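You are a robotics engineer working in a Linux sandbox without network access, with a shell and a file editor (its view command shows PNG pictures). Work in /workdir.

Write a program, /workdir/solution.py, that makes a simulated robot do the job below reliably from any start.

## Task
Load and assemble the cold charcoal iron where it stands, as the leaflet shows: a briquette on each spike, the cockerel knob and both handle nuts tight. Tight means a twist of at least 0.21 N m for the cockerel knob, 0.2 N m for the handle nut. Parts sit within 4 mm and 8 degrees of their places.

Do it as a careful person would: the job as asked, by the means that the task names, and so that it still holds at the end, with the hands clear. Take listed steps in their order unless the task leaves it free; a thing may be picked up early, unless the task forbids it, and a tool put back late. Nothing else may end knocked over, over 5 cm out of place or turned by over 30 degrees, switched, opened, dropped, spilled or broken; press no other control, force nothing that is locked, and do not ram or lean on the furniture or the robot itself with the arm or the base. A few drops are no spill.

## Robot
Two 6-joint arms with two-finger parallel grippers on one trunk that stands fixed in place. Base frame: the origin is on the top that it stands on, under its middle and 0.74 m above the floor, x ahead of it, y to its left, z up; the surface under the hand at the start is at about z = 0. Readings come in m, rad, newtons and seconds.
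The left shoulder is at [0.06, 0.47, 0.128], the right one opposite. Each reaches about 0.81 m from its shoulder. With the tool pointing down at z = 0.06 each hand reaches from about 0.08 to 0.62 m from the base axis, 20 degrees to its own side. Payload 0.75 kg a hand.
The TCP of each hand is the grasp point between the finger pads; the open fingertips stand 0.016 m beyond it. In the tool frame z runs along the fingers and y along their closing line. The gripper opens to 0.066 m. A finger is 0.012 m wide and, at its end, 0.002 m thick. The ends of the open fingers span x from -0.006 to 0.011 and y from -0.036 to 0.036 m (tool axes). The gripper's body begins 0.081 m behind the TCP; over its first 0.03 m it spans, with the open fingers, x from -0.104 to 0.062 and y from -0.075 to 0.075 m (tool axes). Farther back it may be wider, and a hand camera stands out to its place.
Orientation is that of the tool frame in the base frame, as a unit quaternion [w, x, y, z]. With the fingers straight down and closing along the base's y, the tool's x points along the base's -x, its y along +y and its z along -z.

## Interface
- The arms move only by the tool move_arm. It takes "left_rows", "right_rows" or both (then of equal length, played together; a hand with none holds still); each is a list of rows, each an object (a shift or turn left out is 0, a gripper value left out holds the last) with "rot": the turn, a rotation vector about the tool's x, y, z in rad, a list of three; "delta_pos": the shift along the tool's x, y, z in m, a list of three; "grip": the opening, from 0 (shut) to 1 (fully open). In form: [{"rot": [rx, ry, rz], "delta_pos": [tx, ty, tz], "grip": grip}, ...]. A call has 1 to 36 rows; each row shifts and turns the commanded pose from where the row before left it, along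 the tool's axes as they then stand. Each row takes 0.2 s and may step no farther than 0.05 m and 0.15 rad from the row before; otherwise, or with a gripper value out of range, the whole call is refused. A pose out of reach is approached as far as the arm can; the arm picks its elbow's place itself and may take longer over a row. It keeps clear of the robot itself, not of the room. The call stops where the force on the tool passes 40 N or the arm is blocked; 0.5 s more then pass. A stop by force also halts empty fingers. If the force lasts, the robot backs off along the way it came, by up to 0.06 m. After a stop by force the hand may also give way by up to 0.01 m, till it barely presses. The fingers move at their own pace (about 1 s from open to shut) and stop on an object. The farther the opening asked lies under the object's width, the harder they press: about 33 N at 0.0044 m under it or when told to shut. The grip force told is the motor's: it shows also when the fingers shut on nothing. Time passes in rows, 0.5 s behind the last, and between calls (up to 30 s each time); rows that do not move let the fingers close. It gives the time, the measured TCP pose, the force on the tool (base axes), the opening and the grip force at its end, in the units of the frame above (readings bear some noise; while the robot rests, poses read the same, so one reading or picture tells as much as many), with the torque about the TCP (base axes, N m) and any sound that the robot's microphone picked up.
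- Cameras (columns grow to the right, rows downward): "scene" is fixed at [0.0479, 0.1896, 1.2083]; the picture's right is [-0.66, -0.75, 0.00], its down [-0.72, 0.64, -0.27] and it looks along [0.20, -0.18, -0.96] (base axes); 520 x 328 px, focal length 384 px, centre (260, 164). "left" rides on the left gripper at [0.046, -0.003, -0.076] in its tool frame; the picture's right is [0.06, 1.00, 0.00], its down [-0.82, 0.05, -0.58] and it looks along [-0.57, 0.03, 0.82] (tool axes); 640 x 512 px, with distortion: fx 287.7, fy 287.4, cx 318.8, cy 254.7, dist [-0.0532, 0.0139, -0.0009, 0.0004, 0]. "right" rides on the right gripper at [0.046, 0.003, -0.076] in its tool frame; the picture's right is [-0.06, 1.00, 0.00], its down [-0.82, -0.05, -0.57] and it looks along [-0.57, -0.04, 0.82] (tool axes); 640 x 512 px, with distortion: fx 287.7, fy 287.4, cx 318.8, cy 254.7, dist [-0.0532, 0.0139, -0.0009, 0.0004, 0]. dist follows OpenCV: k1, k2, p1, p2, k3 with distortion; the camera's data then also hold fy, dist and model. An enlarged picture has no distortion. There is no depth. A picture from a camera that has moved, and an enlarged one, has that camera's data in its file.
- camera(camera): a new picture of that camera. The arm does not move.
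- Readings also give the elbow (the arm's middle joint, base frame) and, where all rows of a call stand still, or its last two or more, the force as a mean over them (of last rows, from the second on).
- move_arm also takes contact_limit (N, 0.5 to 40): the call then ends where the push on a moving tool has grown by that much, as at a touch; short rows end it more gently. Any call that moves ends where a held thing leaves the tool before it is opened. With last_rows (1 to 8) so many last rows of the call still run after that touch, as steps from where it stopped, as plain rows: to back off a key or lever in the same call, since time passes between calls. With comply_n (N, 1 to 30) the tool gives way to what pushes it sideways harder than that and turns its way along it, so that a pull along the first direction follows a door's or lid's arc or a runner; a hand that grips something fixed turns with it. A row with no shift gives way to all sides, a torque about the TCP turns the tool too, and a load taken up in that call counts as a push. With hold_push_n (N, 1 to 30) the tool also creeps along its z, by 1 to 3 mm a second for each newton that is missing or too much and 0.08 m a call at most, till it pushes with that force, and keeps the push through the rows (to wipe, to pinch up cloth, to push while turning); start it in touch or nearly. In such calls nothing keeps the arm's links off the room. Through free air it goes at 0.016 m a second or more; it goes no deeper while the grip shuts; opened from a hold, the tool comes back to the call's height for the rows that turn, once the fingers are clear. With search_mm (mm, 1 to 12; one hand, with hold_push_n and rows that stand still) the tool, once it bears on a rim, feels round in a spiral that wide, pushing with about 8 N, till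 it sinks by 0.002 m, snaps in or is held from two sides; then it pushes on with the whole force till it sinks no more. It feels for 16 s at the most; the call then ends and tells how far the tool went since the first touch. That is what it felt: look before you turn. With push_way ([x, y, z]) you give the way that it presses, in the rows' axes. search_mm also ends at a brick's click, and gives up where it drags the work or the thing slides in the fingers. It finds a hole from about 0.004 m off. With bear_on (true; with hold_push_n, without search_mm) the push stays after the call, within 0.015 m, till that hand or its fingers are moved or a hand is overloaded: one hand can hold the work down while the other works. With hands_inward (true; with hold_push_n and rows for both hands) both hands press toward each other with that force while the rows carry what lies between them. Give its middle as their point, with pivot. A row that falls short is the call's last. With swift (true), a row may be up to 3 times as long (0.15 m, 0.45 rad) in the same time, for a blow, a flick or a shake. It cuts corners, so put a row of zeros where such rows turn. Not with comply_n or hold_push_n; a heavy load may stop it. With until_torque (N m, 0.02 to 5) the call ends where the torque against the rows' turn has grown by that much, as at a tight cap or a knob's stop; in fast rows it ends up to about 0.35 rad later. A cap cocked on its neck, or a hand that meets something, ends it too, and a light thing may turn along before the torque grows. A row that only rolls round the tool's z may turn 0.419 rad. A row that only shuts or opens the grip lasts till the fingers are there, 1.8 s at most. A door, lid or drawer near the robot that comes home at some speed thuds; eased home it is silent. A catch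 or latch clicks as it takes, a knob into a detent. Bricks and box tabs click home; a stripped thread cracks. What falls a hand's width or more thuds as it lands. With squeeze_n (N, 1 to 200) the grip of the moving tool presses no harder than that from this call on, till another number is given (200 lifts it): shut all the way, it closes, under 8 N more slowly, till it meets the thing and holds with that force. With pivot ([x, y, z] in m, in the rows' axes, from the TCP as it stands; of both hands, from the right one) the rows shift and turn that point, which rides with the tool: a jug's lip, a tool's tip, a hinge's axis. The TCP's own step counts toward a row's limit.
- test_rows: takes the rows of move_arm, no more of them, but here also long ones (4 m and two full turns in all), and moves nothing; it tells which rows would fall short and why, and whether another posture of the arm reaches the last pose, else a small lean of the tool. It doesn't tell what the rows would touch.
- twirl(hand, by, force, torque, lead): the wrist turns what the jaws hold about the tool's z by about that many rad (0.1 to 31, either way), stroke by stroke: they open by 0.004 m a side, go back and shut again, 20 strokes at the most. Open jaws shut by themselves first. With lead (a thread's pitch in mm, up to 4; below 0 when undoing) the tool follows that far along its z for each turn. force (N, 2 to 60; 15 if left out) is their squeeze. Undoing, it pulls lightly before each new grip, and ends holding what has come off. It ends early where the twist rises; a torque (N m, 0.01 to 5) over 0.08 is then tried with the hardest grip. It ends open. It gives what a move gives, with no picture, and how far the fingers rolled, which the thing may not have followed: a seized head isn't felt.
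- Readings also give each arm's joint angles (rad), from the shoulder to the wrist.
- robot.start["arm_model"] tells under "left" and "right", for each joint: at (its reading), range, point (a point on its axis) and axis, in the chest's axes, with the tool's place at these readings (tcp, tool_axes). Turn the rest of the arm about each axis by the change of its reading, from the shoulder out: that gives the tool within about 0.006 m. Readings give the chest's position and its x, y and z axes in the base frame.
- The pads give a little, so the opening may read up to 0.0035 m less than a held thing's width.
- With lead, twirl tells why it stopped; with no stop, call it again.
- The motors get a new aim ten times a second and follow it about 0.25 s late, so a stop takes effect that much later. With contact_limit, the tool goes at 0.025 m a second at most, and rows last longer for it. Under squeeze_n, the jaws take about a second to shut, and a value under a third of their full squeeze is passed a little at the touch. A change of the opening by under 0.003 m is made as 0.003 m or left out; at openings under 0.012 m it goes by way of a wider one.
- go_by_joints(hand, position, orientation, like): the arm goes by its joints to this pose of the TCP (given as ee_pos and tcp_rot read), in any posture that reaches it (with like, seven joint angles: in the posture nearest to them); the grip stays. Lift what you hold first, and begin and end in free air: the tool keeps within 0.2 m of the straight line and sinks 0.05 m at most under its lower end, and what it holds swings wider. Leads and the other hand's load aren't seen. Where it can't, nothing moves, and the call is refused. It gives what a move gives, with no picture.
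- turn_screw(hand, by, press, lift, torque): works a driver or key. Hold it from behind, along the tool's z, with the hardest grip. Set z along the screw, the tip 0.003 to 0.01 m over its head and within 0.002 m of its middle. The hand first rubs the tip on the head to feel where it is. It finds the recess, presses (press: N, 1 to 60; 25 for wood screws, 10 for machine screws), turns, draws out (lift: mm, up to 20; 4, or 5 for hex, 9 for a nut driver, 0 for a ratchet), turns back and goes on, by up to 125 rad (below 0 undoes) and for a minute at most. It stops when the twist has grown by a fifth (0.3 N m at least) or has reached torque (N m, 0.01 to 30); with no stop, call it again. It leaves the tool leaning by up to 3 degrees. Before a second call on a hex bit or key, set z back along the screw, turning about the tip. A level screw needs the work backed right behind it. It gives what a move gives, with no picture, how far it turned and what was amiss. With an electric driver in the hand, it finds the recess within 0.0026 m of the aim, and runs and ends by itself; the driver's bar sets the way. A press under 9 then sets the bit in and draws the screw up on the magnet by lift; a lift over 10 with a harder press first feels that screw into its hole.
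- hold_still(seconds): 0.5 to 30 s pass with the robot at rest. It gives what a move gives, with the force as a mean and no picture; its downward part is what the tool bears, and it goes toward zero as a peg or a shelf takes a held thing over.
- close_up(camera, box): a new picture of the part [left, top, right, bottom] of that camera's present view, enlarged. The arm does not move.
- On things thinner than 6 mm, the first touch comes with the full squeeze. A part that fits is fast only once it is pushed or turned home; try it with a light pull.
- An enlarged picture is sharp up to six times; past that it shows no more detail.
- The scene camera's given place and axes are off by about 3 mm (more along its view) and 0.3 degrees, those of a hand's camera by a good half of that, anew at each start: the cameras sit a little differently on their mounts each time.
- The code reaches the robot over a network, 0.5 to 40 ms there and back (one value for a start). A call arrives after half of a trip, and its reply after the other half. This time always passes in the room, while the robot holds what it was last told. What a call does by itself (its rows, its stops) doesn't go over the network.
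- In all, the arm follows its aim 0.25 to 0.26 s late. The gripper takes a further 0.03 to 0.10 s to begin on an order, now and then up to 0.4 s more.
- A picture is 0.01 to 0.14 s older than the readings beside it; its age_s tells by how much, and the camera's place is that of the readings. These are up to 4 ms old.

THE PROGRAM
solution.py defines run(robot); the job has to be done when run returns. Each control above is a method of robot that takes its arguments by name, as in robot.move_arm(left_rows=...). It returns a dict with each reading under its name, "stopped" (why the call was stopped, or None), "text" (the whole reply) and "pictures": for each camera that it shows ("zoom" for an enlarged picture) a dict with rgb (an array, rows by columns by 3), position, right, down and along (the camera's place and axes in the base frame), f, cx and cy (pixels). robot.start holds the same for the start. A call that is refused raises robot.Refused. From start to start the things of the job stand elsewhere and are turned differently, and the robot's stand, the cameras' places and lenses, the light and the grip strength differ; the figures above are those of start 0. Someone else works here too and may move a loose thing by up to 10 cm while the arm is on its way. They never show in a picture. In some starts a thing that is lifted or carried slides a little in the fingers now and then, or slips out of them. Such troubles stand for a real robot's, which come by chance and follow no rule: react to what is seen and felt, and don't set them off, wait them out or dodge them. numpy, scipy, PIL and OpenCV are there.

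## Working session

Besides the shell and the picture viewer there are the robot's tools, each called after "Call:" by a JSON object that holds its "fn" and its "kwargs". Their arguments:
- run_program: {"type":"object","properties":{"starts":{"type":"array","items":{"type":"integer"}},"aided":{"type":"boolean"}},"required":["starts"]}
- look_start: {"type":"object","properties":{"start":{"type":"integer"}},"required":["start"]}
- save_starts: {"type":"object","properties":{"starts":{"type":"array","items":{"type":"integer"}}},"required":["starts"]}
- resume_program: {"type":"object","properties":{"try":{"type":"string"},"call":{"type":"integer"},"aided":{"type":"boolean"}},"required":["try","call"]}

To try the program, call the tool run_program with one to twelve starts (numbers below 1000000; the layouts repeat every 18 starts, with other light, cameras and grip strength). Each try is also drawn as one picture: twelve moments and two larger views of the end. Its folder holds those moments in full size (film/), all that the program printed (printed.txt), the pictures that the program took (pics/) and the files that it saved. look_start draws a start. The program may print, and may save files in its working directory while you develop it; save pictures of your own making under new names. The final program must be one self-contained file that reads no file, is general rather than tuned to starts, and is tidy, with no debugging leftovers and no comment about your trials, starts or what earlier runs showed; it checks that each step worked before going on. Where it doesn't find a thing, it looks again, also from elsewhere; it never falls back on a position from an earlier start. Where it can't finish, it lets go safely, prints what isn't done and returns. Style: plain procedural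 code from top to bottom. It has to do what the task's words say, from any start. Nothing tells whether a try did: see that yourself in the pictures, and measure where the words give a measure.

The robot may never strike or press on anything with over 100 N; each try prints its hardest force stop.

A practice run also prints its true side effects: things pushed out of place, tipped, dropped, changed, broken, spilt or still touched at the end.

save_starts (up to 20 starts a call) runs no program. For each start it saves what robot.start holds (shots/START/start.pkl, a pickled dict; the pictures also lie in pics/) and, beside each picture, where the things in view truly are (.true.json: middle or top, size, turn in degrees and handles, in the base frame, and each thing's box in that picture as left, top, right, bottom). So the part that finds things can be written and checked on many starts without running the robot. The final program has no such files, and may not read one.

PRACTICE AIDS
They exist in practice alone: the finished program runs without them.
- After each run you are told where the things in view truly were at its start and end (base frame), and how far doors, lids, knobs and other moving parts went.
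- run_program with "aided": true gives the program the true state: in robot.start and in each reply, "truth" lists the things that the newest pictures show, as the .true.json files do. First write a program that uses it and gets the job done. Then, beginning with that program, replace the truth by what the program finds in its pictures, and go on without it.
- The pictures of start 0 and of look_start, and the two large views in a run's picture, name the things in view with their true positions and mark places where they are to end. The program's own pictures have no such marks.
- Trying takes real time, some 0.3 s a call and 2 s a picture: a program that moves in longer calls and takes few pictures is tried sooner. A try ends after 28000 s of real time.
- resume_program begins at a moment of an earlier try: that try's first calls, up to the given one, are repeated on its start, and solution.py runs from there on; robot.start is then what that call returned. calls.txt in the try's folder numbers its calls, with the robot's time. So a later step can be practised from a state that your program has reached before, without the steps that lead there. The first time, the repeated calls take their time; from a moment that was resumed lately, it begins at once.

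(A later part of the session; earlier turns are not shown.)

```bash
cd /workdir && cat src/40_vision.py src/42_search.py src/45_calib.py src/60_survey.py
```

```text
# ---------------------------------------------------------------- pictures

HUES = np.array([[0, 1, 0], [3, -3, 0], [0, 2, -2]], np.float32)  # brightness and two hues from log colours


def camera_pose(data):
    axes = np.array([data["right"], data["down"], data["along"]]).T
    return pose(data["position"], Rotation.from_matrix(axes).as_matrix())


def make_picture(hand, data):
    arm = S.arm[hand]
    return Record(hand=hand, image=data["rgb"], f=data["f"], centre=np.array([data["cx"], data["cy"]]), width=arm.width,
                  joints=backward(hand, camera_pose(data) @ inverse(arm.mount)))


def look(hand, points=None, margin=8 * MM):
    """A picture of the hand's camera, enlarged around these points as far as it shows them."""
    lens = S.arm[hand].lens
    size = np.array(lens["rgb"].shape[1::-1], float)
    middle, share = size / 2, 1.0
    if points is not None:
        local = carry(inverse(camera_on(hand, tool_now(hand))), np.atleast_2d(points))
        rays = np.clip(local[:, :2] / np.maximum(local[:, 2:], 0.01), -1.3, 1.3)
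        spots = [lens["cx"], lens["cy"]] + lens["f"] * rays * (1 + 0.7 * lens["dist"][0] * norm(rays)[:, None] ** 2)
        border = lens["f"] * margin / max(local[:, 2].mean(), 0.05)
        low, high = np.clip(spots.min(0) - border, 0, size), np.clip(spots.max(0) + border, 0, size)
        share = np.clip(((high - low) / size).max(), 1 / 6, 1)
        middle = np.clip((low + high) / 2, share * size / 2, size - share * size / 2)
    box = np.r_[middle - share * size / 2, middle + share * size / 2].round().astype(int).tolist()
    return make_picture(hand, S.robot.close_up(camera=hand, box=box)["pictures"]["zoom"])


def camera_on(hand, tool, errors=None):
    errors = S.arm[hand].errors if errors is None else errors
    return tool @ nudged(S.arm[hand].mount, errors[12:])


def camera_of(picture, errors=None):
    return camera_on(picture.hand, true_tool(picture.hand, picture.joints, errors), errors)


def pixels(picture, camera, points):
    local = carry(inverse(camera), points)
    return picture.centre - 0.5 + picture.f * local[..., :2] / np.maximum(local[..., 2:], 0.01)


def in_picture(picture, spots, border=2):
    return np.all((spots > border) & (spots < np.array(picture.image.shape[1::-1]) - 1 - border), axis=-1)


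def ray_to_level(picture, camera, spot, height):
    ray = camera[:3, :3] @ np.r_[(np.asarray(spot) + 0.5 - picture.centre) / picture.f, 1]
    return camera[:3, 3] + ray * (height - camera[2, 3]) / min(ray[2], -0.05)


def hidden(points, eye, things, margin):
    """Which points these things, grown by the margin, hide from the eye."""
    result = np.zeros(len(points), bool)
    for other in things:
        back = inverse(other.frame)
        local, origin = carry(back, points), carry(back, eye)
        rays = unit(local - origin)
        for piece in other.shape.pieces:
            towards = piece.middle - origin
            near = ~result & (towards @ towards - (rays @ towards) ** 2 < (piece.radius + 2 * abs(margin)) ** 2)
            if near.any():
                here = local[near] @ piece.planes[:, :3].T + piece.planes[:, 3] - margin
                drop = here - (piece.planes[:, :3] @ origin + piece.planes[:, 3] - margin) + 1e-12
                share = here / drop
                result[near] = np.where(drop > 0, share, 0).max(1).clip(0) < np.where(drop < 0, share, 1).min(1).clip(None, 1)
    return result


def shown_edges(shape, frame, eye):
    """The edge samples that face the eye: their points, the ways across them (outwards, on an
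    outline), their lengths and kinds, and whether they lie on an outline."""
    edges = shape.edges
    sight = unit(carry(inverse(frame), eye) - edges[:, :3])
    one, other = (edges[:, 6:9] * sight).sum(1), (edges[:, 9:12] * sight).sum(1)
    outer = one * other < 0
    shown = outer | (edges[:, 13] != SMOOTH) & (np.minimum(one, other) > 0.1)
    edges, outer = edges[shown], outer[shown]
    across = np.cross(edges[:, 3:6], sight[shown])
    across[outer & ((across * (edges[:, 6:9] + edges[:, 9:12])).sum(1) < 0)] *= -1
    return carry(frame, edges[:, :3]), unit(across) @ frame[:3, :3].T, edges[:, 12] * norm(across), edges[:, 13], outer


def visible_edges(shape, frame, picture, camera, others):
    """Those of them that this picture shows."""
    points, across, lengths, kinds, _ = shown_edges(shape, frame, camera[:3, 3])
    keep = in_picture(picture, pixels(picture, camera, points))
    for things, margin in ((own_fingers(picture, camera), 1.2), ([thing(shape, frame)], -0.15), (others, 0.3)):
        keep[keep] = ~hidden(points[keep], camera[:3, 3], things, margin * MM)
    return points[keep], across[keep], lengths[keep], kinds[keep]


def measure_edges(picture, camera, points, across, kinds, reach):
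    """Scan the picture across each edge sample. Gives the offsets (m) and strengths of its steps."""
    pixel = np.median(carry(inverse(camera), points)[:, 2]) / picture.f
    step = max(reach / 10, 0.4 * pixel)
    offsets = np.arange(-12, 13) * step
    spots = pixels(picture, camera, points[:, None] + offsets[:, None] * across[:, None]).astype(np.float32)
    blur = max(0.8, 0.7 * step / pixel, 0.1 * MM / pixel)
    scan = cv2.remap(cv2.GaussianBlur(picture.image.astype(np.float32), (0, 0), blur), spots[..., 0], spots[..., 1],
                     cv2.INTER_LINEAR, borderMode=cv2.BORDER_REPLICATE)
    rise = (scan[:, 2:] - scan[:, :-2]) / (scan.mean(1, keepdims=True) + 10) @ HUES.T
    slope = norm(rise) * 1.5 * blur * pixel / step * ((kinds != DARK_INSIDE)[:, None] | (rise[..., 0] > 0))
    before, here, after = slope[:, :-2], slope[:, 1:-1], slope[:, 2:]
    bend = np.minimum(before - 2 * here + after, -1e-9)
    strength = (here > before) * (here >= after) * here ** 2 / (here ** 2 + 0.15 ** 2)
    return offsets[2:-2] + step * np.clip(0.5 * (before - after) / bend, -0.5, 0.5), strength, pixel


def fit(shape, frame, views, doubt, others=(), reach=3 * MM):
    """Move a shape until its edges lie on those in the views, each a (picture, camera pose) pair.
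    doubt is the covariance of the given pose. The result holds the pose, what the pictures alone
    tell about it (weight and pull, the normal equations), and the share of its edges that were found."""
    start, stiffness = frame, np.linalg.inv(doubt)
    result = Record(shape=shape, frame=frame, weight=np.zeros((6, 6)), pull=np.zeros(6), support=0.0, length=0.0)
    for reach in (reach, reach, 0.6 * reach, max(0.3 * reach, 0.8 * MM), 0.8 * MM):
        scans = []
        for picture, camera in views:
            points, across, lengths, kinds = visible_edges(shape, frame, picture, camera, others)
            if len(points) >= 5:
                offsets, strength, pixel = measure_edges(picture, camera, points, across, kinds, reach)
                scans.append((points, across, lengths, offsets, strength, np.full(len(points), pixel)))
        if not scans:
            return result
        points, across, lengths, offsets, strength, pixel = map(np.concatenate, zip(*scans))
        slopes = np.c_[across, np.cross(points - frame[:3, 3], across)]
        worth = lengths / (8 * MM + 0.15 * shape.radius) / ((0.1 * MM) ** 2 + (0.25 * pixel) ** 2 + (0.1 * reach) ** 2)
        change, drift = np.zeros(6), change_to(start, frame)
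        for narrowing in (0.6, 0.45, 0.35, 0.3):
            width = np.maximum(narrowing * reach, 0.8 * pixel)[:, None]
            match = strength * np.exp(-0.5 * ((offsets - (slopes @ change)[:, None]) / width) ** 2)
            found = match.sum(1) + 1e-9
            trust = worth * found / (found + 0.3)
            weight, pull = (slopes.T * trust) @ slopes, (slopes.T * trust) @ ((match * offsets).sum(1) / found)
            change = np.linalg.solve(weight + stiffness, pull - stiffness @ drift)
        frame = nudged(frame, change)
        result = Record(shape=shape, frame=frame, weight=weight, pull=pull - weight @ change,
                        support=np.minimum(2 * found, 1) @ lengths / lengths.sum(), length=lengths.sum())
    return result


# ---------------------------------------------------------------- finding things

def tones(image):
    """Brightness and yellowness of each pixel; shade shifts only the first."""
    red, green, blue = np.log(image.astype(np.float32) + 8).transpose(2, 0, 1)
    return np.dstack([green, green - blue - 1.35 * (red - green)])


def colour_maps(hand, image):
    """How much each pixel looks like each kind of part, against the usual tones of the table."""
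    bright, yellow = (tones(cv2.GaussianBlur(image, (0, 0), 0.7)) - S.arm[hand].ground).transpose(2, 0, 1)
    brass = np.clip((yellow - 0.05) / 0.15, 0, 1)
    return {"brass": brass, "black": np.clip((-bright - 0.45) / 0.3, 0, 1) * (1 - brass),
            "wood": np.clip((-yellow - 0.08) / 0.12, 0, 1) * np.clip((-bright - 0.2) / 0.3, 0, 1)}


def edge_maps(image):
    """For each of twelve directions, how clearly an edge crosses it at or beside each pixel."""
    layers = cv2.GaussianBlur(np.log(image.astype(np.float32) + 10) @ HUES.T, (0, 0), 0.7)
    right, down = cv2.Sobel(layers, -1, 1, 0) / 4, cv2.Sobel(layers, -1, 0, 1) / 4
    power = (right ** 2 + down ** 2).sum(2)
    direction = np.arctan2(2 * (right * down).sum(2), (right ** 2 - down ** 2).sum(2))
    maps = [power / (power + 0.15 ** 2) * np.clip(np.cos(direction - k * np.pi / 6), 0, 1) ** 2 for k in range(12)]
    return [cv2.GaussianBlur(cv2.dilate(one.astype(np.float32), np.ones((3, 3))), (0, 0), 0.7) for one in maps]


def shrunk(picture, f):
    scale = min(f / picture.f, 1)
    return Record(**{**vars(picture), "f": picture.f * scale, "centre": picture.centre * scale,
                     "image": cv2.resize(picture.image, None, fx=scale, fy=scale, interpolation=cv2.INTER_AREA)})


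def cover(picture, camera, things):
    """The pixels that these things cover."""
    mask = np.zeros(picture.image.shape[:2], np.uint8)
    for item in things:
        for piece in item.shape.pieces:
            corners = carry(item.frame, piece.corners)
            if carry(inverse(camera), corners)[:, 2].max() > 0.02:
                outline = cv2.convexHull((pixels(picture, camera, corners).clip(-1e4, 1e4) * 16).astype(np.int32))
                cv2.fillConvexPoly(mask, outline, 1, shift=4)
    return mask


def own_fingers(picture, camera):
    return fingers(camera @ inverse(camera_on(picture.hand, np.eye(4))), picture.width)


def search(guesses, picture, camera, radius, others=(), detail=1 * MM):
    """Slide each guess level by up to the radius, to where edges and colours suit it best.
    Gives the guesses at those places with their scores, the best first."""
    distance = carry(inverse(camera), guesses[0].frame[:3, 3])[2]
    small = shrunk(picture, distance / detail)
    span = int(radius * small.f / distance) + 1
    unseen = cv2.dilate(cover(small, camera, own_fingers(small, camera) + list(others)), np.ones((3, 3))) > 0
    colours = colour_maps(picture.hand, small.image)
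    layers = np.array(edge_maps(small.image) + list(colours.values()))
    layers[:, unseen] = 0.4
    layers = np.pad(layers, ((0, 0), (2 * span, 2 * span), (2 * span, 2 * span)), constant_values=0.4)
    windows = np.lib.stride_tricks.sliding_window_view(layers, (2 * span + 1, 2 * span + 1), (1, 2))

    def mean_at(layer, spots):
        spots = spots.round().astype(int) + span
        inside = np.all((spots >= 0) & (spots < windows.shape[2:0:-1]), axis=1)
        chosen = windows[np.broadcast_to(layer, len(spots))[inside], spots[inside, 1], spots[inside, 0]]
        return (chosen.sum(0) + 0.4 * (~inside).sum()) / len(spots)

    results = []
    for guess in guesses:
        points, across, lengths, kinds, outer = shown_edges(guess.shape, guess.frame, camera[:3, 3])
        picks = np.searchsorted(np.cumsum(lengths), (np.arange(70) + 0.5) / 70 * lengths.sum())
        picks = picks[~hidden(points[picks], camera[:3, 3], [guess], -0.15 * MM)]
        points, across, outer = points[picks], across[picks], outer[picks]
        spots = pixels(small, camera, points)
        beside = unit(pixels(small, camera, points + 0.1 * MM * across) - spots)
        score = mean_at((np.arctan2(beside[:, 1], beside[:, 0]) * 12 / np.pi).round().astype(int) % 12, spots)
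        if guess.shape.colour:
            layer = 12 + list(colours).index(guess.shape.colour)
            inner = mean_at(layer, (spots - 2 * beside)[outer])
            score = 0.6 * score + 0.2 * inner + 0.2 * (inner - mean_at(layer, (spots + 2.5 * beside)[outer]))
        row, column = np.unravel_index(score.argmax(), score.shape)
        place = guess.frame[:3, 3]
        spot = pixels(small, camera, place) + [column - span, row - span]
        results.append(Record(shape=guess.shape, frame=pose(ray_to_level(small, camera, spot, place[2]), guess.frame[:3, :3]),
                              score=score[row, column]))
    return sorted(results, key=lambda result: -result.score)


# ---------------------------------------------------------------- calibration

ERROR_SIZES = np.r_[0.01, 0.012, 0.015, 0.04, 0.04, 0.04, [3 * MM] * 3, [0.3 * DEG] * 3, [2 * MM] * 3, [0.25 * DEG] * 3]


def seen_from(camera, frame, shift, rotation):
    """What a doubt about the camera's pose (mm, degrees) means for a pose that it sees."""
    lever = np.eye(6)
    lever[:3, 3:] = np.cross(frame[:3, 3] - camera[:3, 3], np.eye(3))
    return lever @ spread(shift, rotation) @ lever.T


def make_landmark(shape, frame, doubt):
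    """A thing at rest whose pose is worked out together with the errors of the arms."""
    S.landmarks.append(Record(shape=shape, frame=frame, first=frame, stiffness=np.linalg.inv(doubt)))
    return S.landmarks[-1]


def add_sighting(landmark, picture, camera, seen):
    blur = np.linalg.inv(np.eye(6) + seen.weight @ seen_from(camera, seen.frame, 0.15, 0.07))
    weight, pull = blur @ seen.weight, blur @ seen.pull
    S.sightings.append(Record(landmark=landmark, picture=Record(hand=picture.hand, joints=picture.joints),
                              camera=camera, frame=seen.frame, weight=weight,
                              offset=np.linalg.solve(weight + np.linalg.inv(spread(20, 10)), pull)))


def sighting_miss(sighting, errors, frame):
    moved = sighting.camera @ inverse(camera_of(sighting.picture, errors)) @ frame
    return change_to(sighting.frame, moved) - sighting.offset


def calibrate(rounds=2):
    """Fit the errors of both arms and the poses of the landmarks to all sightings."""
    for _ in range(rounds):
        errors = np.concatenate([S.arm[hand].errors for hand in HANDS])
        weight = linalg.block_diag(np.diag(np.tile(ERROR_SIZES, 2) ** -2), *[mark.stiffness for mark in S.landmarks])
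        pull = -weight @ np.concatenate([errors] + [change_to(mark.first, mark.frame) for mark in S.landmarks])
        for sighting in S.sightings:
            hand, frame = sighting.picture.hand, sighting.landmark.frame
            mark = [other is sighting.landmark for other in S.landmarks].index(True)
            columns = np.r_[18 * HANDS.index(hand) + np.arange(18), 36 + 6 * mark + np.arange(6)]
            miss = sighting_miss(sighting, S.arm[hand].errors, frame)
            if norm(miss[:3]) > 1 * MM or not hasattr(sighting, "slopes"):
                sighting.slopes = np.array([sighting_miss(sighting, S.arm[hand].errors + step[:18], nudged(frame, step[18:]))
                                            - miss for step in 1e-5 * np.eye(24)]).T / 1e-5
            doubt = sighting.slopes @ S.doubt[np.ix_(columns, columns)] @ sighting.slopes.T if columns[-1] < len(S.doubt) \
                else spread(10, 5)
            sighting.surprise = miss @ np.linalg.solve(np.eye(6) + sighting.weight @ doubt, sighting.weight) @ miss
            trusted = sighting.slopes.T @ sighting.weight / (1 + sighting.surprise / 40)
            weight[np.ix_(columns, columns)] += trusted @ sighting.slopes
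            pull[columns] -= trusted @ miss
        S.doubt = np.linalg.inv(weight)
        change = S.doubt @ pull
        for index, hand in enumerate(HANDS):
            S.arm[hand].errors = S.arm[hand].errors + change[18 * index:18 * index + 18]
        for mark, step in zip(S.landmarks, change[36:].reshape(-1, 6)):
            mark.frame = nudged(mark.frame, step)


# ---------------------------------------------------------------- getting to know the arms and the table

OVERVIEWS = {"right": [((0.32, -0.1, 0.26), 0), ((0.41, -0.09, 0.25), -8), ((0.42, -0.28, 0.25), 0),
                       ((0.29, -0.28, 0.25), 0), ((0.25, -0.26, 0.25), 22)],
             "left": [((0.32, 0.07, 0.26), 0), ((0.41, 0.12, 0.25), -8), ((0.33, 0.22, 0.25), 0), ((0.26, 0.2, 0.25), 15)]}


def begin(robot):
    S.robot, S.arm, S.busy = robot, {}, {hand: True for hand in HANDS}
    S.landmarks, S.sightings, S.doubt = [], [], np.zeros((0, 0))
    S.fixtures, S.parts = [thing(TRUNK, pose())], []
    for hand in HANDS:
        lens = robot.start["pictures"][hand]
        S.arm[hand] = Record(errors=np.zeros(18), lens=lens, load=None, ground=None,
                             mount=inverse(read_pose(robot.start, hand)) @ camera_pose(lens))
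        take_reading(hand, robot.start)


def overview(hand, place, pitch):
    """A wide picture from high above. The first one also tells the table's usual tones."""
    use(hand)
    travel(hand, tool_pose(place, pitch=pitch * DEG), FULL_OPENING)
    picture = look(hand)
    if S.arm[hand].ground is None:
        camera = camera_of(picture)
        shown = tones(picture.image)[cover(picture, camera, own_fingers(picture, camera)) == 0]
        S.arm[hand].ground = np.median(shown[shown[:, 0] > np.median(shown[:, 0]) - 0.4], axis=0)
    return picture


def rough_sighting(picture, frame, yaws, radius):
    """Find the body with a camera whose pose may still be some degrees off."""
    camera = camera_of(picture)
    guesses = [thing(BODY, frame @ spin(EZ, yaw * DEG)) for yaw in yaws]
    fits = []
    for seen in search(guesses, picture, camera, radius, detail=3 * MM)[:6]:
        doubt = seen_from(camera, seen.frame, 5, 3) + spread((10, 10, 1), (0.1, 0.1, 4))
        for reach in (12 * MM, 4 * MM):
            seen = fit(BODY, seen.frame, [(picture, camera)], doubt, reach=reach)
        fits.append(seen)
    best = max(fits, key=lambda seen: seen.support ** 3 * seen.length)
    return best if best.support > 0.85 and best.length > 0.3 else None


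def sight(landmark, picture, shift=1.0, rotation=0.5, others=()):
    """Fit a landmark in a picture and add that to the calibration. Gives the fit, if it is good."""
    camera = camera_of(picture)
    seen = fit(landmark.shape, landmark.frame, [(picture, camera)], seen_from(camera, landmark.frame, shift, rotation), others)
    if seen.support < 0.8 or seen.length < 0.08:
        return None
    add_sighting(landmark, picture, camera, seen)
    return seen


def calibration_views(hand, count):
    """Poses that look at the body and differ as much as possible in their joint angles."""
    middle = carry(S.body.frame, np.array([15, 0, 60]) * MM)
    tools = [viewpoint(middle, yaw * DEG, pitch * DEG, roll * DEG, distance) for yaw in range(-180, 180, 30)
             for pitch in (-35, -15, 0, 20) for roll in (-25, 0, 25) for distance in (0.2, 0.25)]
    tools = [tool for tool in tools if tool[2, 3] > 0.15 and tool[0, 3] < 0.42 and strain(hand, tool, 0.015) < 2.5]
    joints = np.array([joints_for(hand, tool) for tool in tools]) * [2, 1.5, 1, 1.5, 1.5, 0.6]
    apart, chosen = norm(joints - np.median(joints, axis=0)), []
    while len(chosen) < count and apart.max() > 0:
        index = apart.argmax()
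        if is_free(hand, tools[index], room=35 * MM):
            chosen.append(index)
            apart = np.minimum(apart, norm(joints - joints[index]))
        apart[index] = 0
    return [tools[index] for index in sorted(chosen, key=lambda index: joints[index, 5])]


def calibrate_arm(hand):
    """Find the iron's body, then work out this arm's errors from how it looks from many sides."""
    for place, pitch in OVERVIEWS[hand]:
        picture = overview(hand, place, pitch)
        if S.landmarks:
            seen = rough_sighting(picture, S.body.frame, range(-8, 9, 4), 0.05)
        else:
            below = ray_to_level(picture, camera_of(picture), picture.centre * [1, 0.5], BOARD_HEIGHT * MM)
            seen = rough_sighting(picture, pose(below), range(0, 360, 5), 0.16)
        if seen:
            break
    else:
        raise Trouble("the iron's body was not found")
    if not S.landmarks:
        level = pose(np.r_[seen.frame[:2, 3], BOARD_HEIGHT * MM], turn(EZ * np.arctan2(seen.frame[1, 0], seen.frame[0, 0])))
        S.body = make_landmark(BODY, level, spread((50, 50, 0.2), (0.05, 0.05, 10)))
        S.fixtures.append(S.body)
    pictures, earlier = [picture], list(S.sightings)
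    add_sighting(S.body, picture, camera_of(picture), seen)
    calibrate()
    for tool in calibration_views(hand, 8):
        try:
            travel(hand, tool)
        except Trouble:
            continue
        pictures.append(look(hand, carry(S.body.frame, BODY.corners), 15 * MM))
        seen = rough_sighting(pictures[-1], S.body.frame, (-3, 0, 3), 0.025)
        if seen:
            add_sighting(S.body, pictures[-1], camera_of(pictures[-1]), seen)
            calibrate()
    S.sightings = earlier
    if sum(sight(S.body, picture) is not None for picture in pictures) < 5:
        raise Trouble("the " + hand + " arm could not be calibrated")
    calibrate()
```

```bash
cd /workdir && cat src/62_find.py src/70_plan.py
```

```text
# ---------------------------------------------------------------- the loose parts

STOCK = [(LID, 1), (GRATE, 1), (HANDLE, 1), (BRIQUETTE, 6), (POST, 2), (KNOB, 1), (NUT, 2)]
# The ways that a part may rest, in degrees: the tilt of its axis, its roll about it, the yaws that differ.
ATTITUDES = {"lid": [(0, 0, range(0, 360, 6))], "grate": [(0, 0, range(0, 360, 6))],
             "handle": [(0, 0, range(0, 180, 6)), (90, 90, range(0, 180, 6))],
             "briquette": [(0, 0, range(0, 60, 10)), (90, 0, range(0, 180, 10))],
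             "post": [(0, 0, [0]), (90, 0, range(0, 180, 10)), (45, 0, range(0, 360, 15))],
             "nut": [(0, 0, [0]), (180, 0, [0]), (90, 0, range(0, 360, 15))],
             "knob": [(0, 0, range(0, 360, 20))] + [(90, roll, range(0, 360, 15)) for roll in range(0, 360, 60)]
             + [(tilt, roll, range(0, 360, 15)) for tilt in (110, 128) for roll in (90, -90)]}


def ground_at(place):
    """The height of what a part would stand on there."""
    on_board = depth_outside(BOARD.pieces[0], carry(inverse(S.board.frame), np.r_[place[:2], 4 * MM])) < 0
    return BOARD_HEIGHT * MM if on_board else 0.0


def is_level(place, radius):
    return len({ground_at(point) for point in place[:2] + circle(radius, corners=8)}) == 1


def at_ease(part):
    """The part's rotation with its tilt brought to the nearest one in which it rests on level ground."""
    axis = part.frame[:3, 2]
    tilt, tilts = angle_between(axis, EZ), np.array((0, 90, 110) if part.shape is KNOB else (0, 90, 180)) * DEG
    return turn(unit(np.cross(EZ, axis)) * (tilts[np.abs(tilts - tilt).argmin()] - tilt)) @ part.frame[:3, :3]


def levelled(frame, height):
    return pose(np.r_[frame[:2, 3], height], turn(EZ * np.arctan2(frame[1, 0], frame[0, 0])))


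def resting(shape, place, rotation):
    """The part turned so, and set down at this place."""
    return thing(shape, pose(np.r_[place[:2], ground_at(place) - lowest(thing(shape, pose(rotation=rotation)))], rotation))


def views_of(item, pictures):
    """The three pictures that show a thing largest and clear of the fingers, one for each standpoint."""
    ranked, views = [], []
    for picture in pictures:
        camera, points = camera_of(picture), carry(item.frame, item.shape.corners[::5])
        clear = in_picture(picture, pixels(picture, camera, points)) & ~hidden(points, camera[:3, 3], own_fingers(picture, camera), 0)
        if clear.mean() > 0.5:
            ranked.append((clear.mean() ** 3 * picture.f / norm(camera[:3, 3] - item.frame[:3, 3]), picture, camera))
    for _, picture, camera in sorted(ranked, key=lambda entry: -entry[0]):
        if all(norm(camera[:3, 3] - other[:3, 3]) > 0.02 for _, other in views):
            views.append((picture, camera))
    return views[:3]


def merit(seen):
    return seen.length * (seen.support - 0.7)


def identify(shapes, picture, spot, radius, pictures, others):
    """The part of one of these shapes that best explains what the pictures show around a spot of one of them."""
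    camera, fits = camera_of(picture), []
    for shape in shapes:
        large = shape.radius > 50 * MM
        for tilt, roll, yaws in ATTITUDES[shape.name]:
            guesses = []
            for yaw in yaws:
                guess = resting(shape, ray_to_level(picture, camera, spot, 0.02),
                                turn(EZ * yaw * DEG) @ turn(EY * tilt * DEG) @ turn(EZ * roll * DEG))
                guesses.append(thing(shape, pose(ray_to_level(picture, camera, spot, guess.frame[2, 3]), guess.frame[:3, :3])))
            fits += search(guesses, picture, camera, radius, others, (2.5 if large else 1) * MM)[:2]
    best, fits = Record(support=0.0, length=0.0), sorted(fits, key=lambda seen: -seen.score)
    for seen in [seen for seen in fits[:10] if seen.score > max(0.4, fits[0].score - 0.12)]:
        score = seen.score
        views = views_of(seen, pictures) or [(picture, camera)]
        doubt = spread((10, 10, 4), (4, 4, 10) if seen.shape.radius > 50 * MM else 15)
        seen = fit(seen.shape, seen.frame, [(picture, camera)], spread((10, 10, 1), (1, 1, 10)), others, 4 * MM)
        seen = fit(seen.shape, seen.frame, views, doubt, others, 5 * MM)
        seen.views = len(views); seen.score=(score,fits[0].score)
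        best = seen if merit(seen) > merit(best) else best
    return best


def blobs(picture, colour, known):
    """The patches of a colour that no known thing explains: their middles, areas and radii."""
    camera = camera_of(picture)
    small = shrunk(picture, camera[2, 3] / MM)
    explained = cv2.dilate(cover(small, camera, own_fingers(small, camera) + known), np.ones((9, 9)))
    mask = ((colour_maps(picture.hand, small.image)[colour] > 0.5) & (explained == 0)).astype(np.uint8)
    mask = cv2.morphologyEx(cv2.morphologyEx(mask, cv2.MORPH_CLOSE, np.ones((3, 3))), cv2.MORPH_OPEN, np.ones((4, 4)))
    _, _, boxes, middles = cv2.connectedComponentsWithStats(mask)
    for box, middle in zip(boxes[1:], middles[1:]):
        spot = middle * picture.f / small.f
        place = ray_to_level(picture, camera, spot, 0.02)
        size = carry(inverse(camera), place)[2] / small.f
        if -0.05 < place[0] < 0.62 and abs(place[1]) < 0.55:
            yield spot, box[4] * size ** 2, box[2:4].max() / 2 * size


def missing(shape):
    return dict((one.name, count) for one, count in STOCK)[shape.name] - sum(part.shape is shape for part in S.parts)


def loose(shape):
    return [part for part in S.parts if part.shape is shape and not part.placed]


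def forget(part):
    S.parts = [other for other in S.parts if other is not part]


def detect(pictures, least_support):
    """Add the missing parts that these pictures show."""
    for shapes, areas in (([LID], (4000, 40000)), ([HANDLE], (400, 8000)), ([POST, KNOB, NUT], (120, 5000)),
                          ([GRATE], (4000, 30000)), ([BRIQUETTE], (200, 5000))):
        for picture in sorted(pictures, key=lambda picture: picture.f * (1 if areas[0] > 300 else -1)):
            tried = []
            while any(missing(shape) for shape in shapes):
                known = [item for item in obstacles() if item is not S.board]
                patches = [patch for patch in blobs(picture, shapes[0].colour, known) if areas[0] < patch[1] / MM ** 2 < areas[1]
                           and all(norm(patch[0] - spot) > 3 for spot in tried)]
                if not patches:
                    break
                spot, _, radius = patches[0]
                tried.append(spot)
                seen = identify(shapes, picture, spot, min(radius + 10 * MM, 70 * MM), pictures, known)
                DEBUG(seen, picture, spot)
                if seen.support > least_support and seen.length > 4 * seen.shape.radius and gap([seen], known) > -4 * MM:
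                    S.parts.append(Record(shape=seen.shape, frame=seen.frame, support=seen.support, placed=False))
                    if missing(seen.shape) < 0:
                        forget(min(loose(seen.shape), key=lambda part: part.support))


def find_fixture(shape, frame, pictures):
    """Fit the board or the leaflet, beginning where it would stand beside the body."""
    views = [(picture, camera_of(picture)) for picture in pictures]
    fits = []
    for reaches in ((50, 15, 4), (25, 10, 4), (10, 4)):
        seen = thing(shape, frame)
        for reach in reaches:
            seen = fit(shape, levelled(seen.frame, frame[2, 3]), views, spread((30, 30, 0.1), (0.02, 0.02, 5)), [S.body], reach * MM)
        fits.append(seen)
    S.fixtures.append(thing(shape, levelled(max(fits, key=lambda seen: seen.support).frame, frame[2, 3])))
    return S.fixtures[-1]


def survey():
    """Find the board, the leaflet and all loose parts, from the pictures of both hands."""
    wide, pictures = [], []
    for hand in HANDS:
        calibrate_arm(hand)
        for place, pitch in OVERVIEWS[hand]:
            wide.append(overview(hand, place, pitch))
            pictures += [wide[-1]] + details(hand)
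    S.board = find_fixture(BOARD, S.body.frame @ pose(np.array([10, 35, 0]) * MM), wide)
    S.leaflet = find_fixture(LEAFLET, S.body.frame @ pose(np.array([10, 215, -BOARD_HEIGHT]) * MM), wide)
    for least_support in (0.84, 0.77):
        detect(pictures, least_support)


def details(hand):
    """Enlarged pictures of all that the hand's camera sees past its open fingers."""
    return [make_picture(hand, S.robot.close_up(camera=hand, box=box)["pictures"]["zoom"])
            for box in ([0, 0, 320, 256], [320, 0, 640, 256], [160, 100, 480, 356])]


def search_for(part, hand):
    raise Trouble("lost")


# ---------------------------------------------------------------- planning how to take a part and put it down

def turns_about(axis, step):
    return [spin(axis, angle * DEG) for angle in range(0, 360, step)]


def flipped(turns):
    return turns + [one @ spin(EX, np.pi) for one in turns]


def make_grips(point, tip, widths, pitches, cost=0.0):
    """Tool poses in a part's frame, with the fingertips so many mm beyond a point. widths tells for each yaw
    of the jaws what they meet. Grips with a cost of their own are kept for tight places."""
    return [Record(frame=tool_pose(np.array(point) * MM, yaw * DEG, pitch * DEG) @ pose(EZ * (tip - 16) * MM),
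                   width=width * MM, pitch=pitch, spare=cost > 0,
                   cost=cost + min(abs(pitch), 60) / 30 + 0.5 * (width > min(widths.values())))
            for yaw, width in widths.items() for pitch in pitches]


def steep_grips(heights, tip, widths):
    """Grips for a lying part: the usual one, then shallower ones at other heights along its axis."""
    return make_grips((0, 0, heights[0]), tip, widths, STEEP) + \
        [grip for height in heights for grip in make_grips((0, 0, height), 3, widths, STEEP, 1)]


HOVER = 40 * MM
GENTLE = [0, 6, -6, 12, -12, 18, -18, 25, -25]
STEEP = [angle * way for angle in [*range(32, 100, 5), 110, 125, 140] for way in (1, -1)]
ALL_ROUND, HEXAGON = range(0, 360, 15), {90: 24.6, 0: 28.4}
GRIPS = {"lid": make_grips((0, 0, 15), 8, dict.fromkeys(ALL_ROUND, 20), GENTLE),
         "grate": make_grips((*GRATE_KNOB, 41), 9, dict.fromkeys(ALL_ROUND, 14), GENTLE),
         "handle": make_grips((0, 0, 0), 6, {0: 27.8}, GENTLE + [32, -32])
         + [grip for x in (-20, 20) for grip in make_grips((x, 0, 0), 6, {0: 27.2}, GENTLE + [32, -32], 1)],
         "briquette": make_grips((0, 0, 13), 7, HEXAGON, GENTLE) + steep_grips((13, 0), 7, HEXAGON),
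         "post": make_grips((0, 0, 25.5), 9, {0: 22}, GENTLE) + steep_grips((25.5,), 5, {0: 22}),
         "nut": make_grips((0, 0, 2.5), 7, {0: 25.8}, GENTLE) + steep_grips((2.5,), 6, {0: 25.8}),
         "knob": make_grips((0, 0, 2), 6.5, {0: 26}, GENTLE) + steep_grips((2, -3, 5), 6, {0: 26})}
# The turns of a part that make no difference to a grip or to its place.
SAME = {"lid": [pose()], "grate": [pose()], "handle": flipped(turns_about(EZ, 180)), "briquette": flipped(turns_about(EZ, 60)),
        "post": flipped(turns_about(EZ, 10)), "nut": turns_about(EZ, 10), "knob": turns_about(EZ, 10)}


RIGHTS_ITSELF = {"knob": 30, "nut": 15, "briquette": 10}  # from a lean of so many degrees, when let go


def strain(hand, tool, lift):
    """How awkward a pose and the one above it are for the arm; infinite if it cannot take them."""
    spare = np.inf
    for height in (lift, 0):
        if tool[2, 2] > -0.5 or np.min(spare) < 0.04:
            return np.inf
        joints = joints_for(hand, shifted(tool, EZ * height))
        spare = np.minimum(spare, np.minimum(joints - JOINT_LOW, JOINT_HIGH - joints))
    return 2 * np.maximum(1 - spare / [0.3, 0.3, 0.5, 0.3, 0.3, 0.3], 0).sum() + 0.1 * abs(joints[5]) + 0.3 * abs(joints[3]) if spare.min() > 0.04 else np.inf


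def crowding(tool, width, others, part):
    """How tight it is for the open gripper at this pose; infinite if it has no room."""
    if lowest(thing(PALM, tool)) < 6 * MM:
        return np.inf
    tips = gap(fingers(tool, width), others, 6 * MM)
    palm = gap([thing(PALM, tool)], others + [part], 20 * MM) if tips > 1.2 * MM else 0
    return (20 * MM - palm) / (8 * MM) + (6 * MM - tips) / (3 * MM) if palm > 6 * MM else np.inf


def easiest(hand, part, choices, lift, width):
    """Of these choices, each a tool pose, the part's pose and an extra cost, the easiest, with its whole cost."""
    best, others, least = (None, None, np.inf), obstacles(part), np.inf
    for tool, frame, cost in sorted(((tool, frame, cost + strain(hand, tool, lift)) for tool, frame, cost in choices),
                                    key=lambda choice: choice[2]):
        if cost == np.inf or cost + min(least, 0.7) > best[2] - 0.1:
            break
        tight = crowding(tool, width, others, thing(part.shape, frame))
        best, least = (tool, frame, cost + tight) if cost + tight < best[2] else best, min(least, tight)
    return best


def picks_of(part, frame, steepest=180, hands=HANDS):
    """For each hand and grip, the easiest way to take the part where it has this pose; the best first."""
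    picks = []
    for spare in (False, True):
        grips = [grip for grip in GRIPS[part.shape.name] if abs(grip.pitch) <= steepest and grip.spare == spare]
        for hand, grip in [(hand, grip) for hand in hands for grip in grips if not spare or len(picks) < 3]:
            choices = [(frame @ same @ grip.frame, frame, grip.cost) for same in SAME[part.shape.name]]
            opening = grip.width + (6 if spare else 8) * MM
            tool, _, cost = easiest(hand, part, choices, HOVER, opening)
            if tool is not None:
                picks.append(Record(hand=hand, grip=grip, cost=cost, tool=tool, held=inverse(tool) @ frame, opening=opening))
    return sorted(picks, key=lambda pick: pick.cost)


def best_move(part, picks, goals_of, lift):
    """The best of these picks with which the part can be lowered by lift into a goal.
    goals_of gives for a pick the poses to choose from, each with an extra cost."""
    best = None
    for pick in picks:
        if best and pick.cost >= best.cost:
            break
        choices = [(goal @ inverse(pick.held), goal, pick.cost + extra) for goal, extra in goals_of(pick)]
        _, goal, cost = easiest(pick.hand, part, choices, lift, pick.grip.width + 6 * MM)
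        if goal is not None and (best is None or cost < best.cost):
            best = Record(**{**vars(pick), "goal": goal, "cost": cost, "part": part, "final": False,
                             "goals_of": goals_of, "lift": lift})
    return best


def final_move(part, picks, step):
    """A move into the part's place. What is screwed on is held along its axis."""
    goals = [(seat_of(step) @ same, 0) for same in SAME[part.shape.name]]
    picks = [pick for pick in picks if abs(pick.grip.pitch) <= (0 if step.torque else 32)]
    move = best_move(part, picks, lambda pick: goals, step.depth + (7 if step.torque else 18) * MM)
    if move:
        move.final = True
    return move


def standing_move(part, picks, spot):
    """A move that stands the part upright at a free spot."""
    def goals_of(pick):
        axis = pick.held[:3, 2] * np.sign(pick.held[:3, 2] @ pick.grip.frame[2, :3])
        pitch = np.arctan2(axis[0], -axis[2]) / DEG
        leans = [lean for lean in range(0, RIGHTS_ITSELF.get(part.shape.name, 0) + 1, 5) if lean == 0 or abs(pitch) - lean > 35]
        return [(resting(part.shape, spot, (tool_pose(spot, yaw * DEG, (pitch - np.sign(pitch) * lean) * DEG) @ pick.held)[:3, :3]).frame,
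                 lean / 10) for lean in leans if abs(pitch) - lean < 60 for yaw in range(0, 360, 30)]
    return best_move(part, picks, goals_of, HOVER)


def free_spots(part, giver, taker):
    """Places with level ground and room all round, in easy reach of both hands: the best first, and well apart."""
    crowd = np.vstack([carry(item.frame, item.shape.skin) for item in obstacles(part)])
    crowd, ranked, spots = crowd[crowd[:, 2] > (BOARD_HEIGHT + 1) * MM], [], []
    for x in np.arange(0.14, 0.5, 0.02):
        for y in np.arange(-0.4, 0.3, 0.02):
            spot = np.array([x, y, 0.03])
            distances = norm(crowd[:, :2] - spot[:2]) - part.shape.radius
            room = (distances - 0.5 * np.maximum(crowd[:, 2] - 0.06, 0)).min()
            reach = max(norm((spot - shoulder(giver))[:2]) - 0.09, norm((spot - shoulder(taker))[:2]))
            if distances.min() > 20 * MM and reach < 0.56 and is_level(spot, part.shape.radius + 12 * MM):
                ranked.append((0.1 * norm(spot[:2] - part.frame[:2, 3]) - min(room, 0.07) + max(reach - 0.5, 0), spot))
    for _, spot in sorted(ranked, key=lambda entry: entry[0]):
        if len(spots) < 10 and all(norm(spot - other) > 0.05 for other in spots) and \
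                gap([resting(part.shape, spot, np.eye(3))], obstacles(part, S.board)) > -0.1 * MM:
            spots.append(spot)
    return spots


def hands_for(step):
    """The hands that reach a step's place."""
    tool = tool_pose(carry(seat_of(step), GRIPS[step.shape.name][0].frame[:3, 3]))
    return [hand for hand in HANDS if not step.torque or strain(hand, tool, step.depth + 7 * MM) < np.inf]


def is_upright(part):
    return max((part.frame @ same)[2, 2] for same in SAME[part.shape.name]) > np.cos(20 * DEG)


def staging_move(part, picks, step):
    """A move that stands the part where a hand can take it into its place, or at least stands it up."""
    moves = []
    for giver in [hand for hand in HANDS if any(pick.hand == hand for pick in picks)]:
        for taker in sorted({giver, *hands_for(step)}):
            wanted = len(moves) + 3
            for spot in free_spots(part, giver, taker):
                move = len(moves) < wanted and standing_move(part, [pick for pick in picks if pick.hand == giver], spot)
                upright = resting(part.shape, spot, np.eye(3)).frame
                onward = move and final_move(part, picks_of(part, upright, 0 if step.torque else 18, [taker]), step)
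                if onward or move and not is_upright(part):
                    move.cost += onward.cost if onward else 4
                    moves.append(move)
    return min(moves, key=lambda move: move.cost, default=None)


def turning_move(part, picks, step):
    """A move that lays the part down elsewhere, turned so that it can be stood upright afterwards."""
    moves = []
    for hand in sorted({pick.hand for pick in picks}, key=lambda hand: min(pick.cost for pick in picks if pick.hand == hand)):
        for spot in free_spots(part, hand, hand):
            for yaw in range(0, 360, 30):
                frame = resting(part.shape, spot, turn(EZ * yaw * DEG) @ at_ease(part)).frame
                move = best_move(part, [pick for pick in picks if pick.hand == hand], lambda pick: [(frame, 0)], HOVER)
                onward = move and (standing_move(part, picks_of(part, frame, 92, [hand]), spot) if step else Record(cost=0))
                if onward:
                    move.cost += onward.cost
                    moves.append(move)
            if len(moves) > 2:
                break
        if moves:
            return min(moves, key=lambda move: move.cost)


def next_move(step):
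    """What to do next for a step: put a part in its place, or first make that possible."""
    for part in sorted(loose(step.shape), key=lambda part: min(norm(part.frame[:2, 3] - other.frame[:2, 3]) for other in obstacles(part)), reverse=True):
        move = final_move(part, picks_of(part, part.frame, 0 if step.torque else 32, hands_for(step)), step)
        if move:
            return move
    parts = [(part, picks_of(part, part.frame)) for part in loose(step.shape)]
    for prepare in (staging_move, turning_move):
        for part, picks in parts:
            move = (prepare is staging_move or not is_upright(part)) and prepare(part, picks, step)
            if move:
                return move
    for part, _ in parts:
        for other in sorted((other for other in S.parts if other is not part and not other.placed),
                            key=lambda other: norm(other.frame[:2, 3] - part.frame[:2, 3]))[:2]:
            move = norm(other.frame[:2, 3] - part.frame[:2, 3]) < other.shape.radius + 0.06 and turning_move(other, picks_of(other, other.frame), None)
            if move:
                return move
    raise Trouble("no way to take a " + step.shape.name)
```

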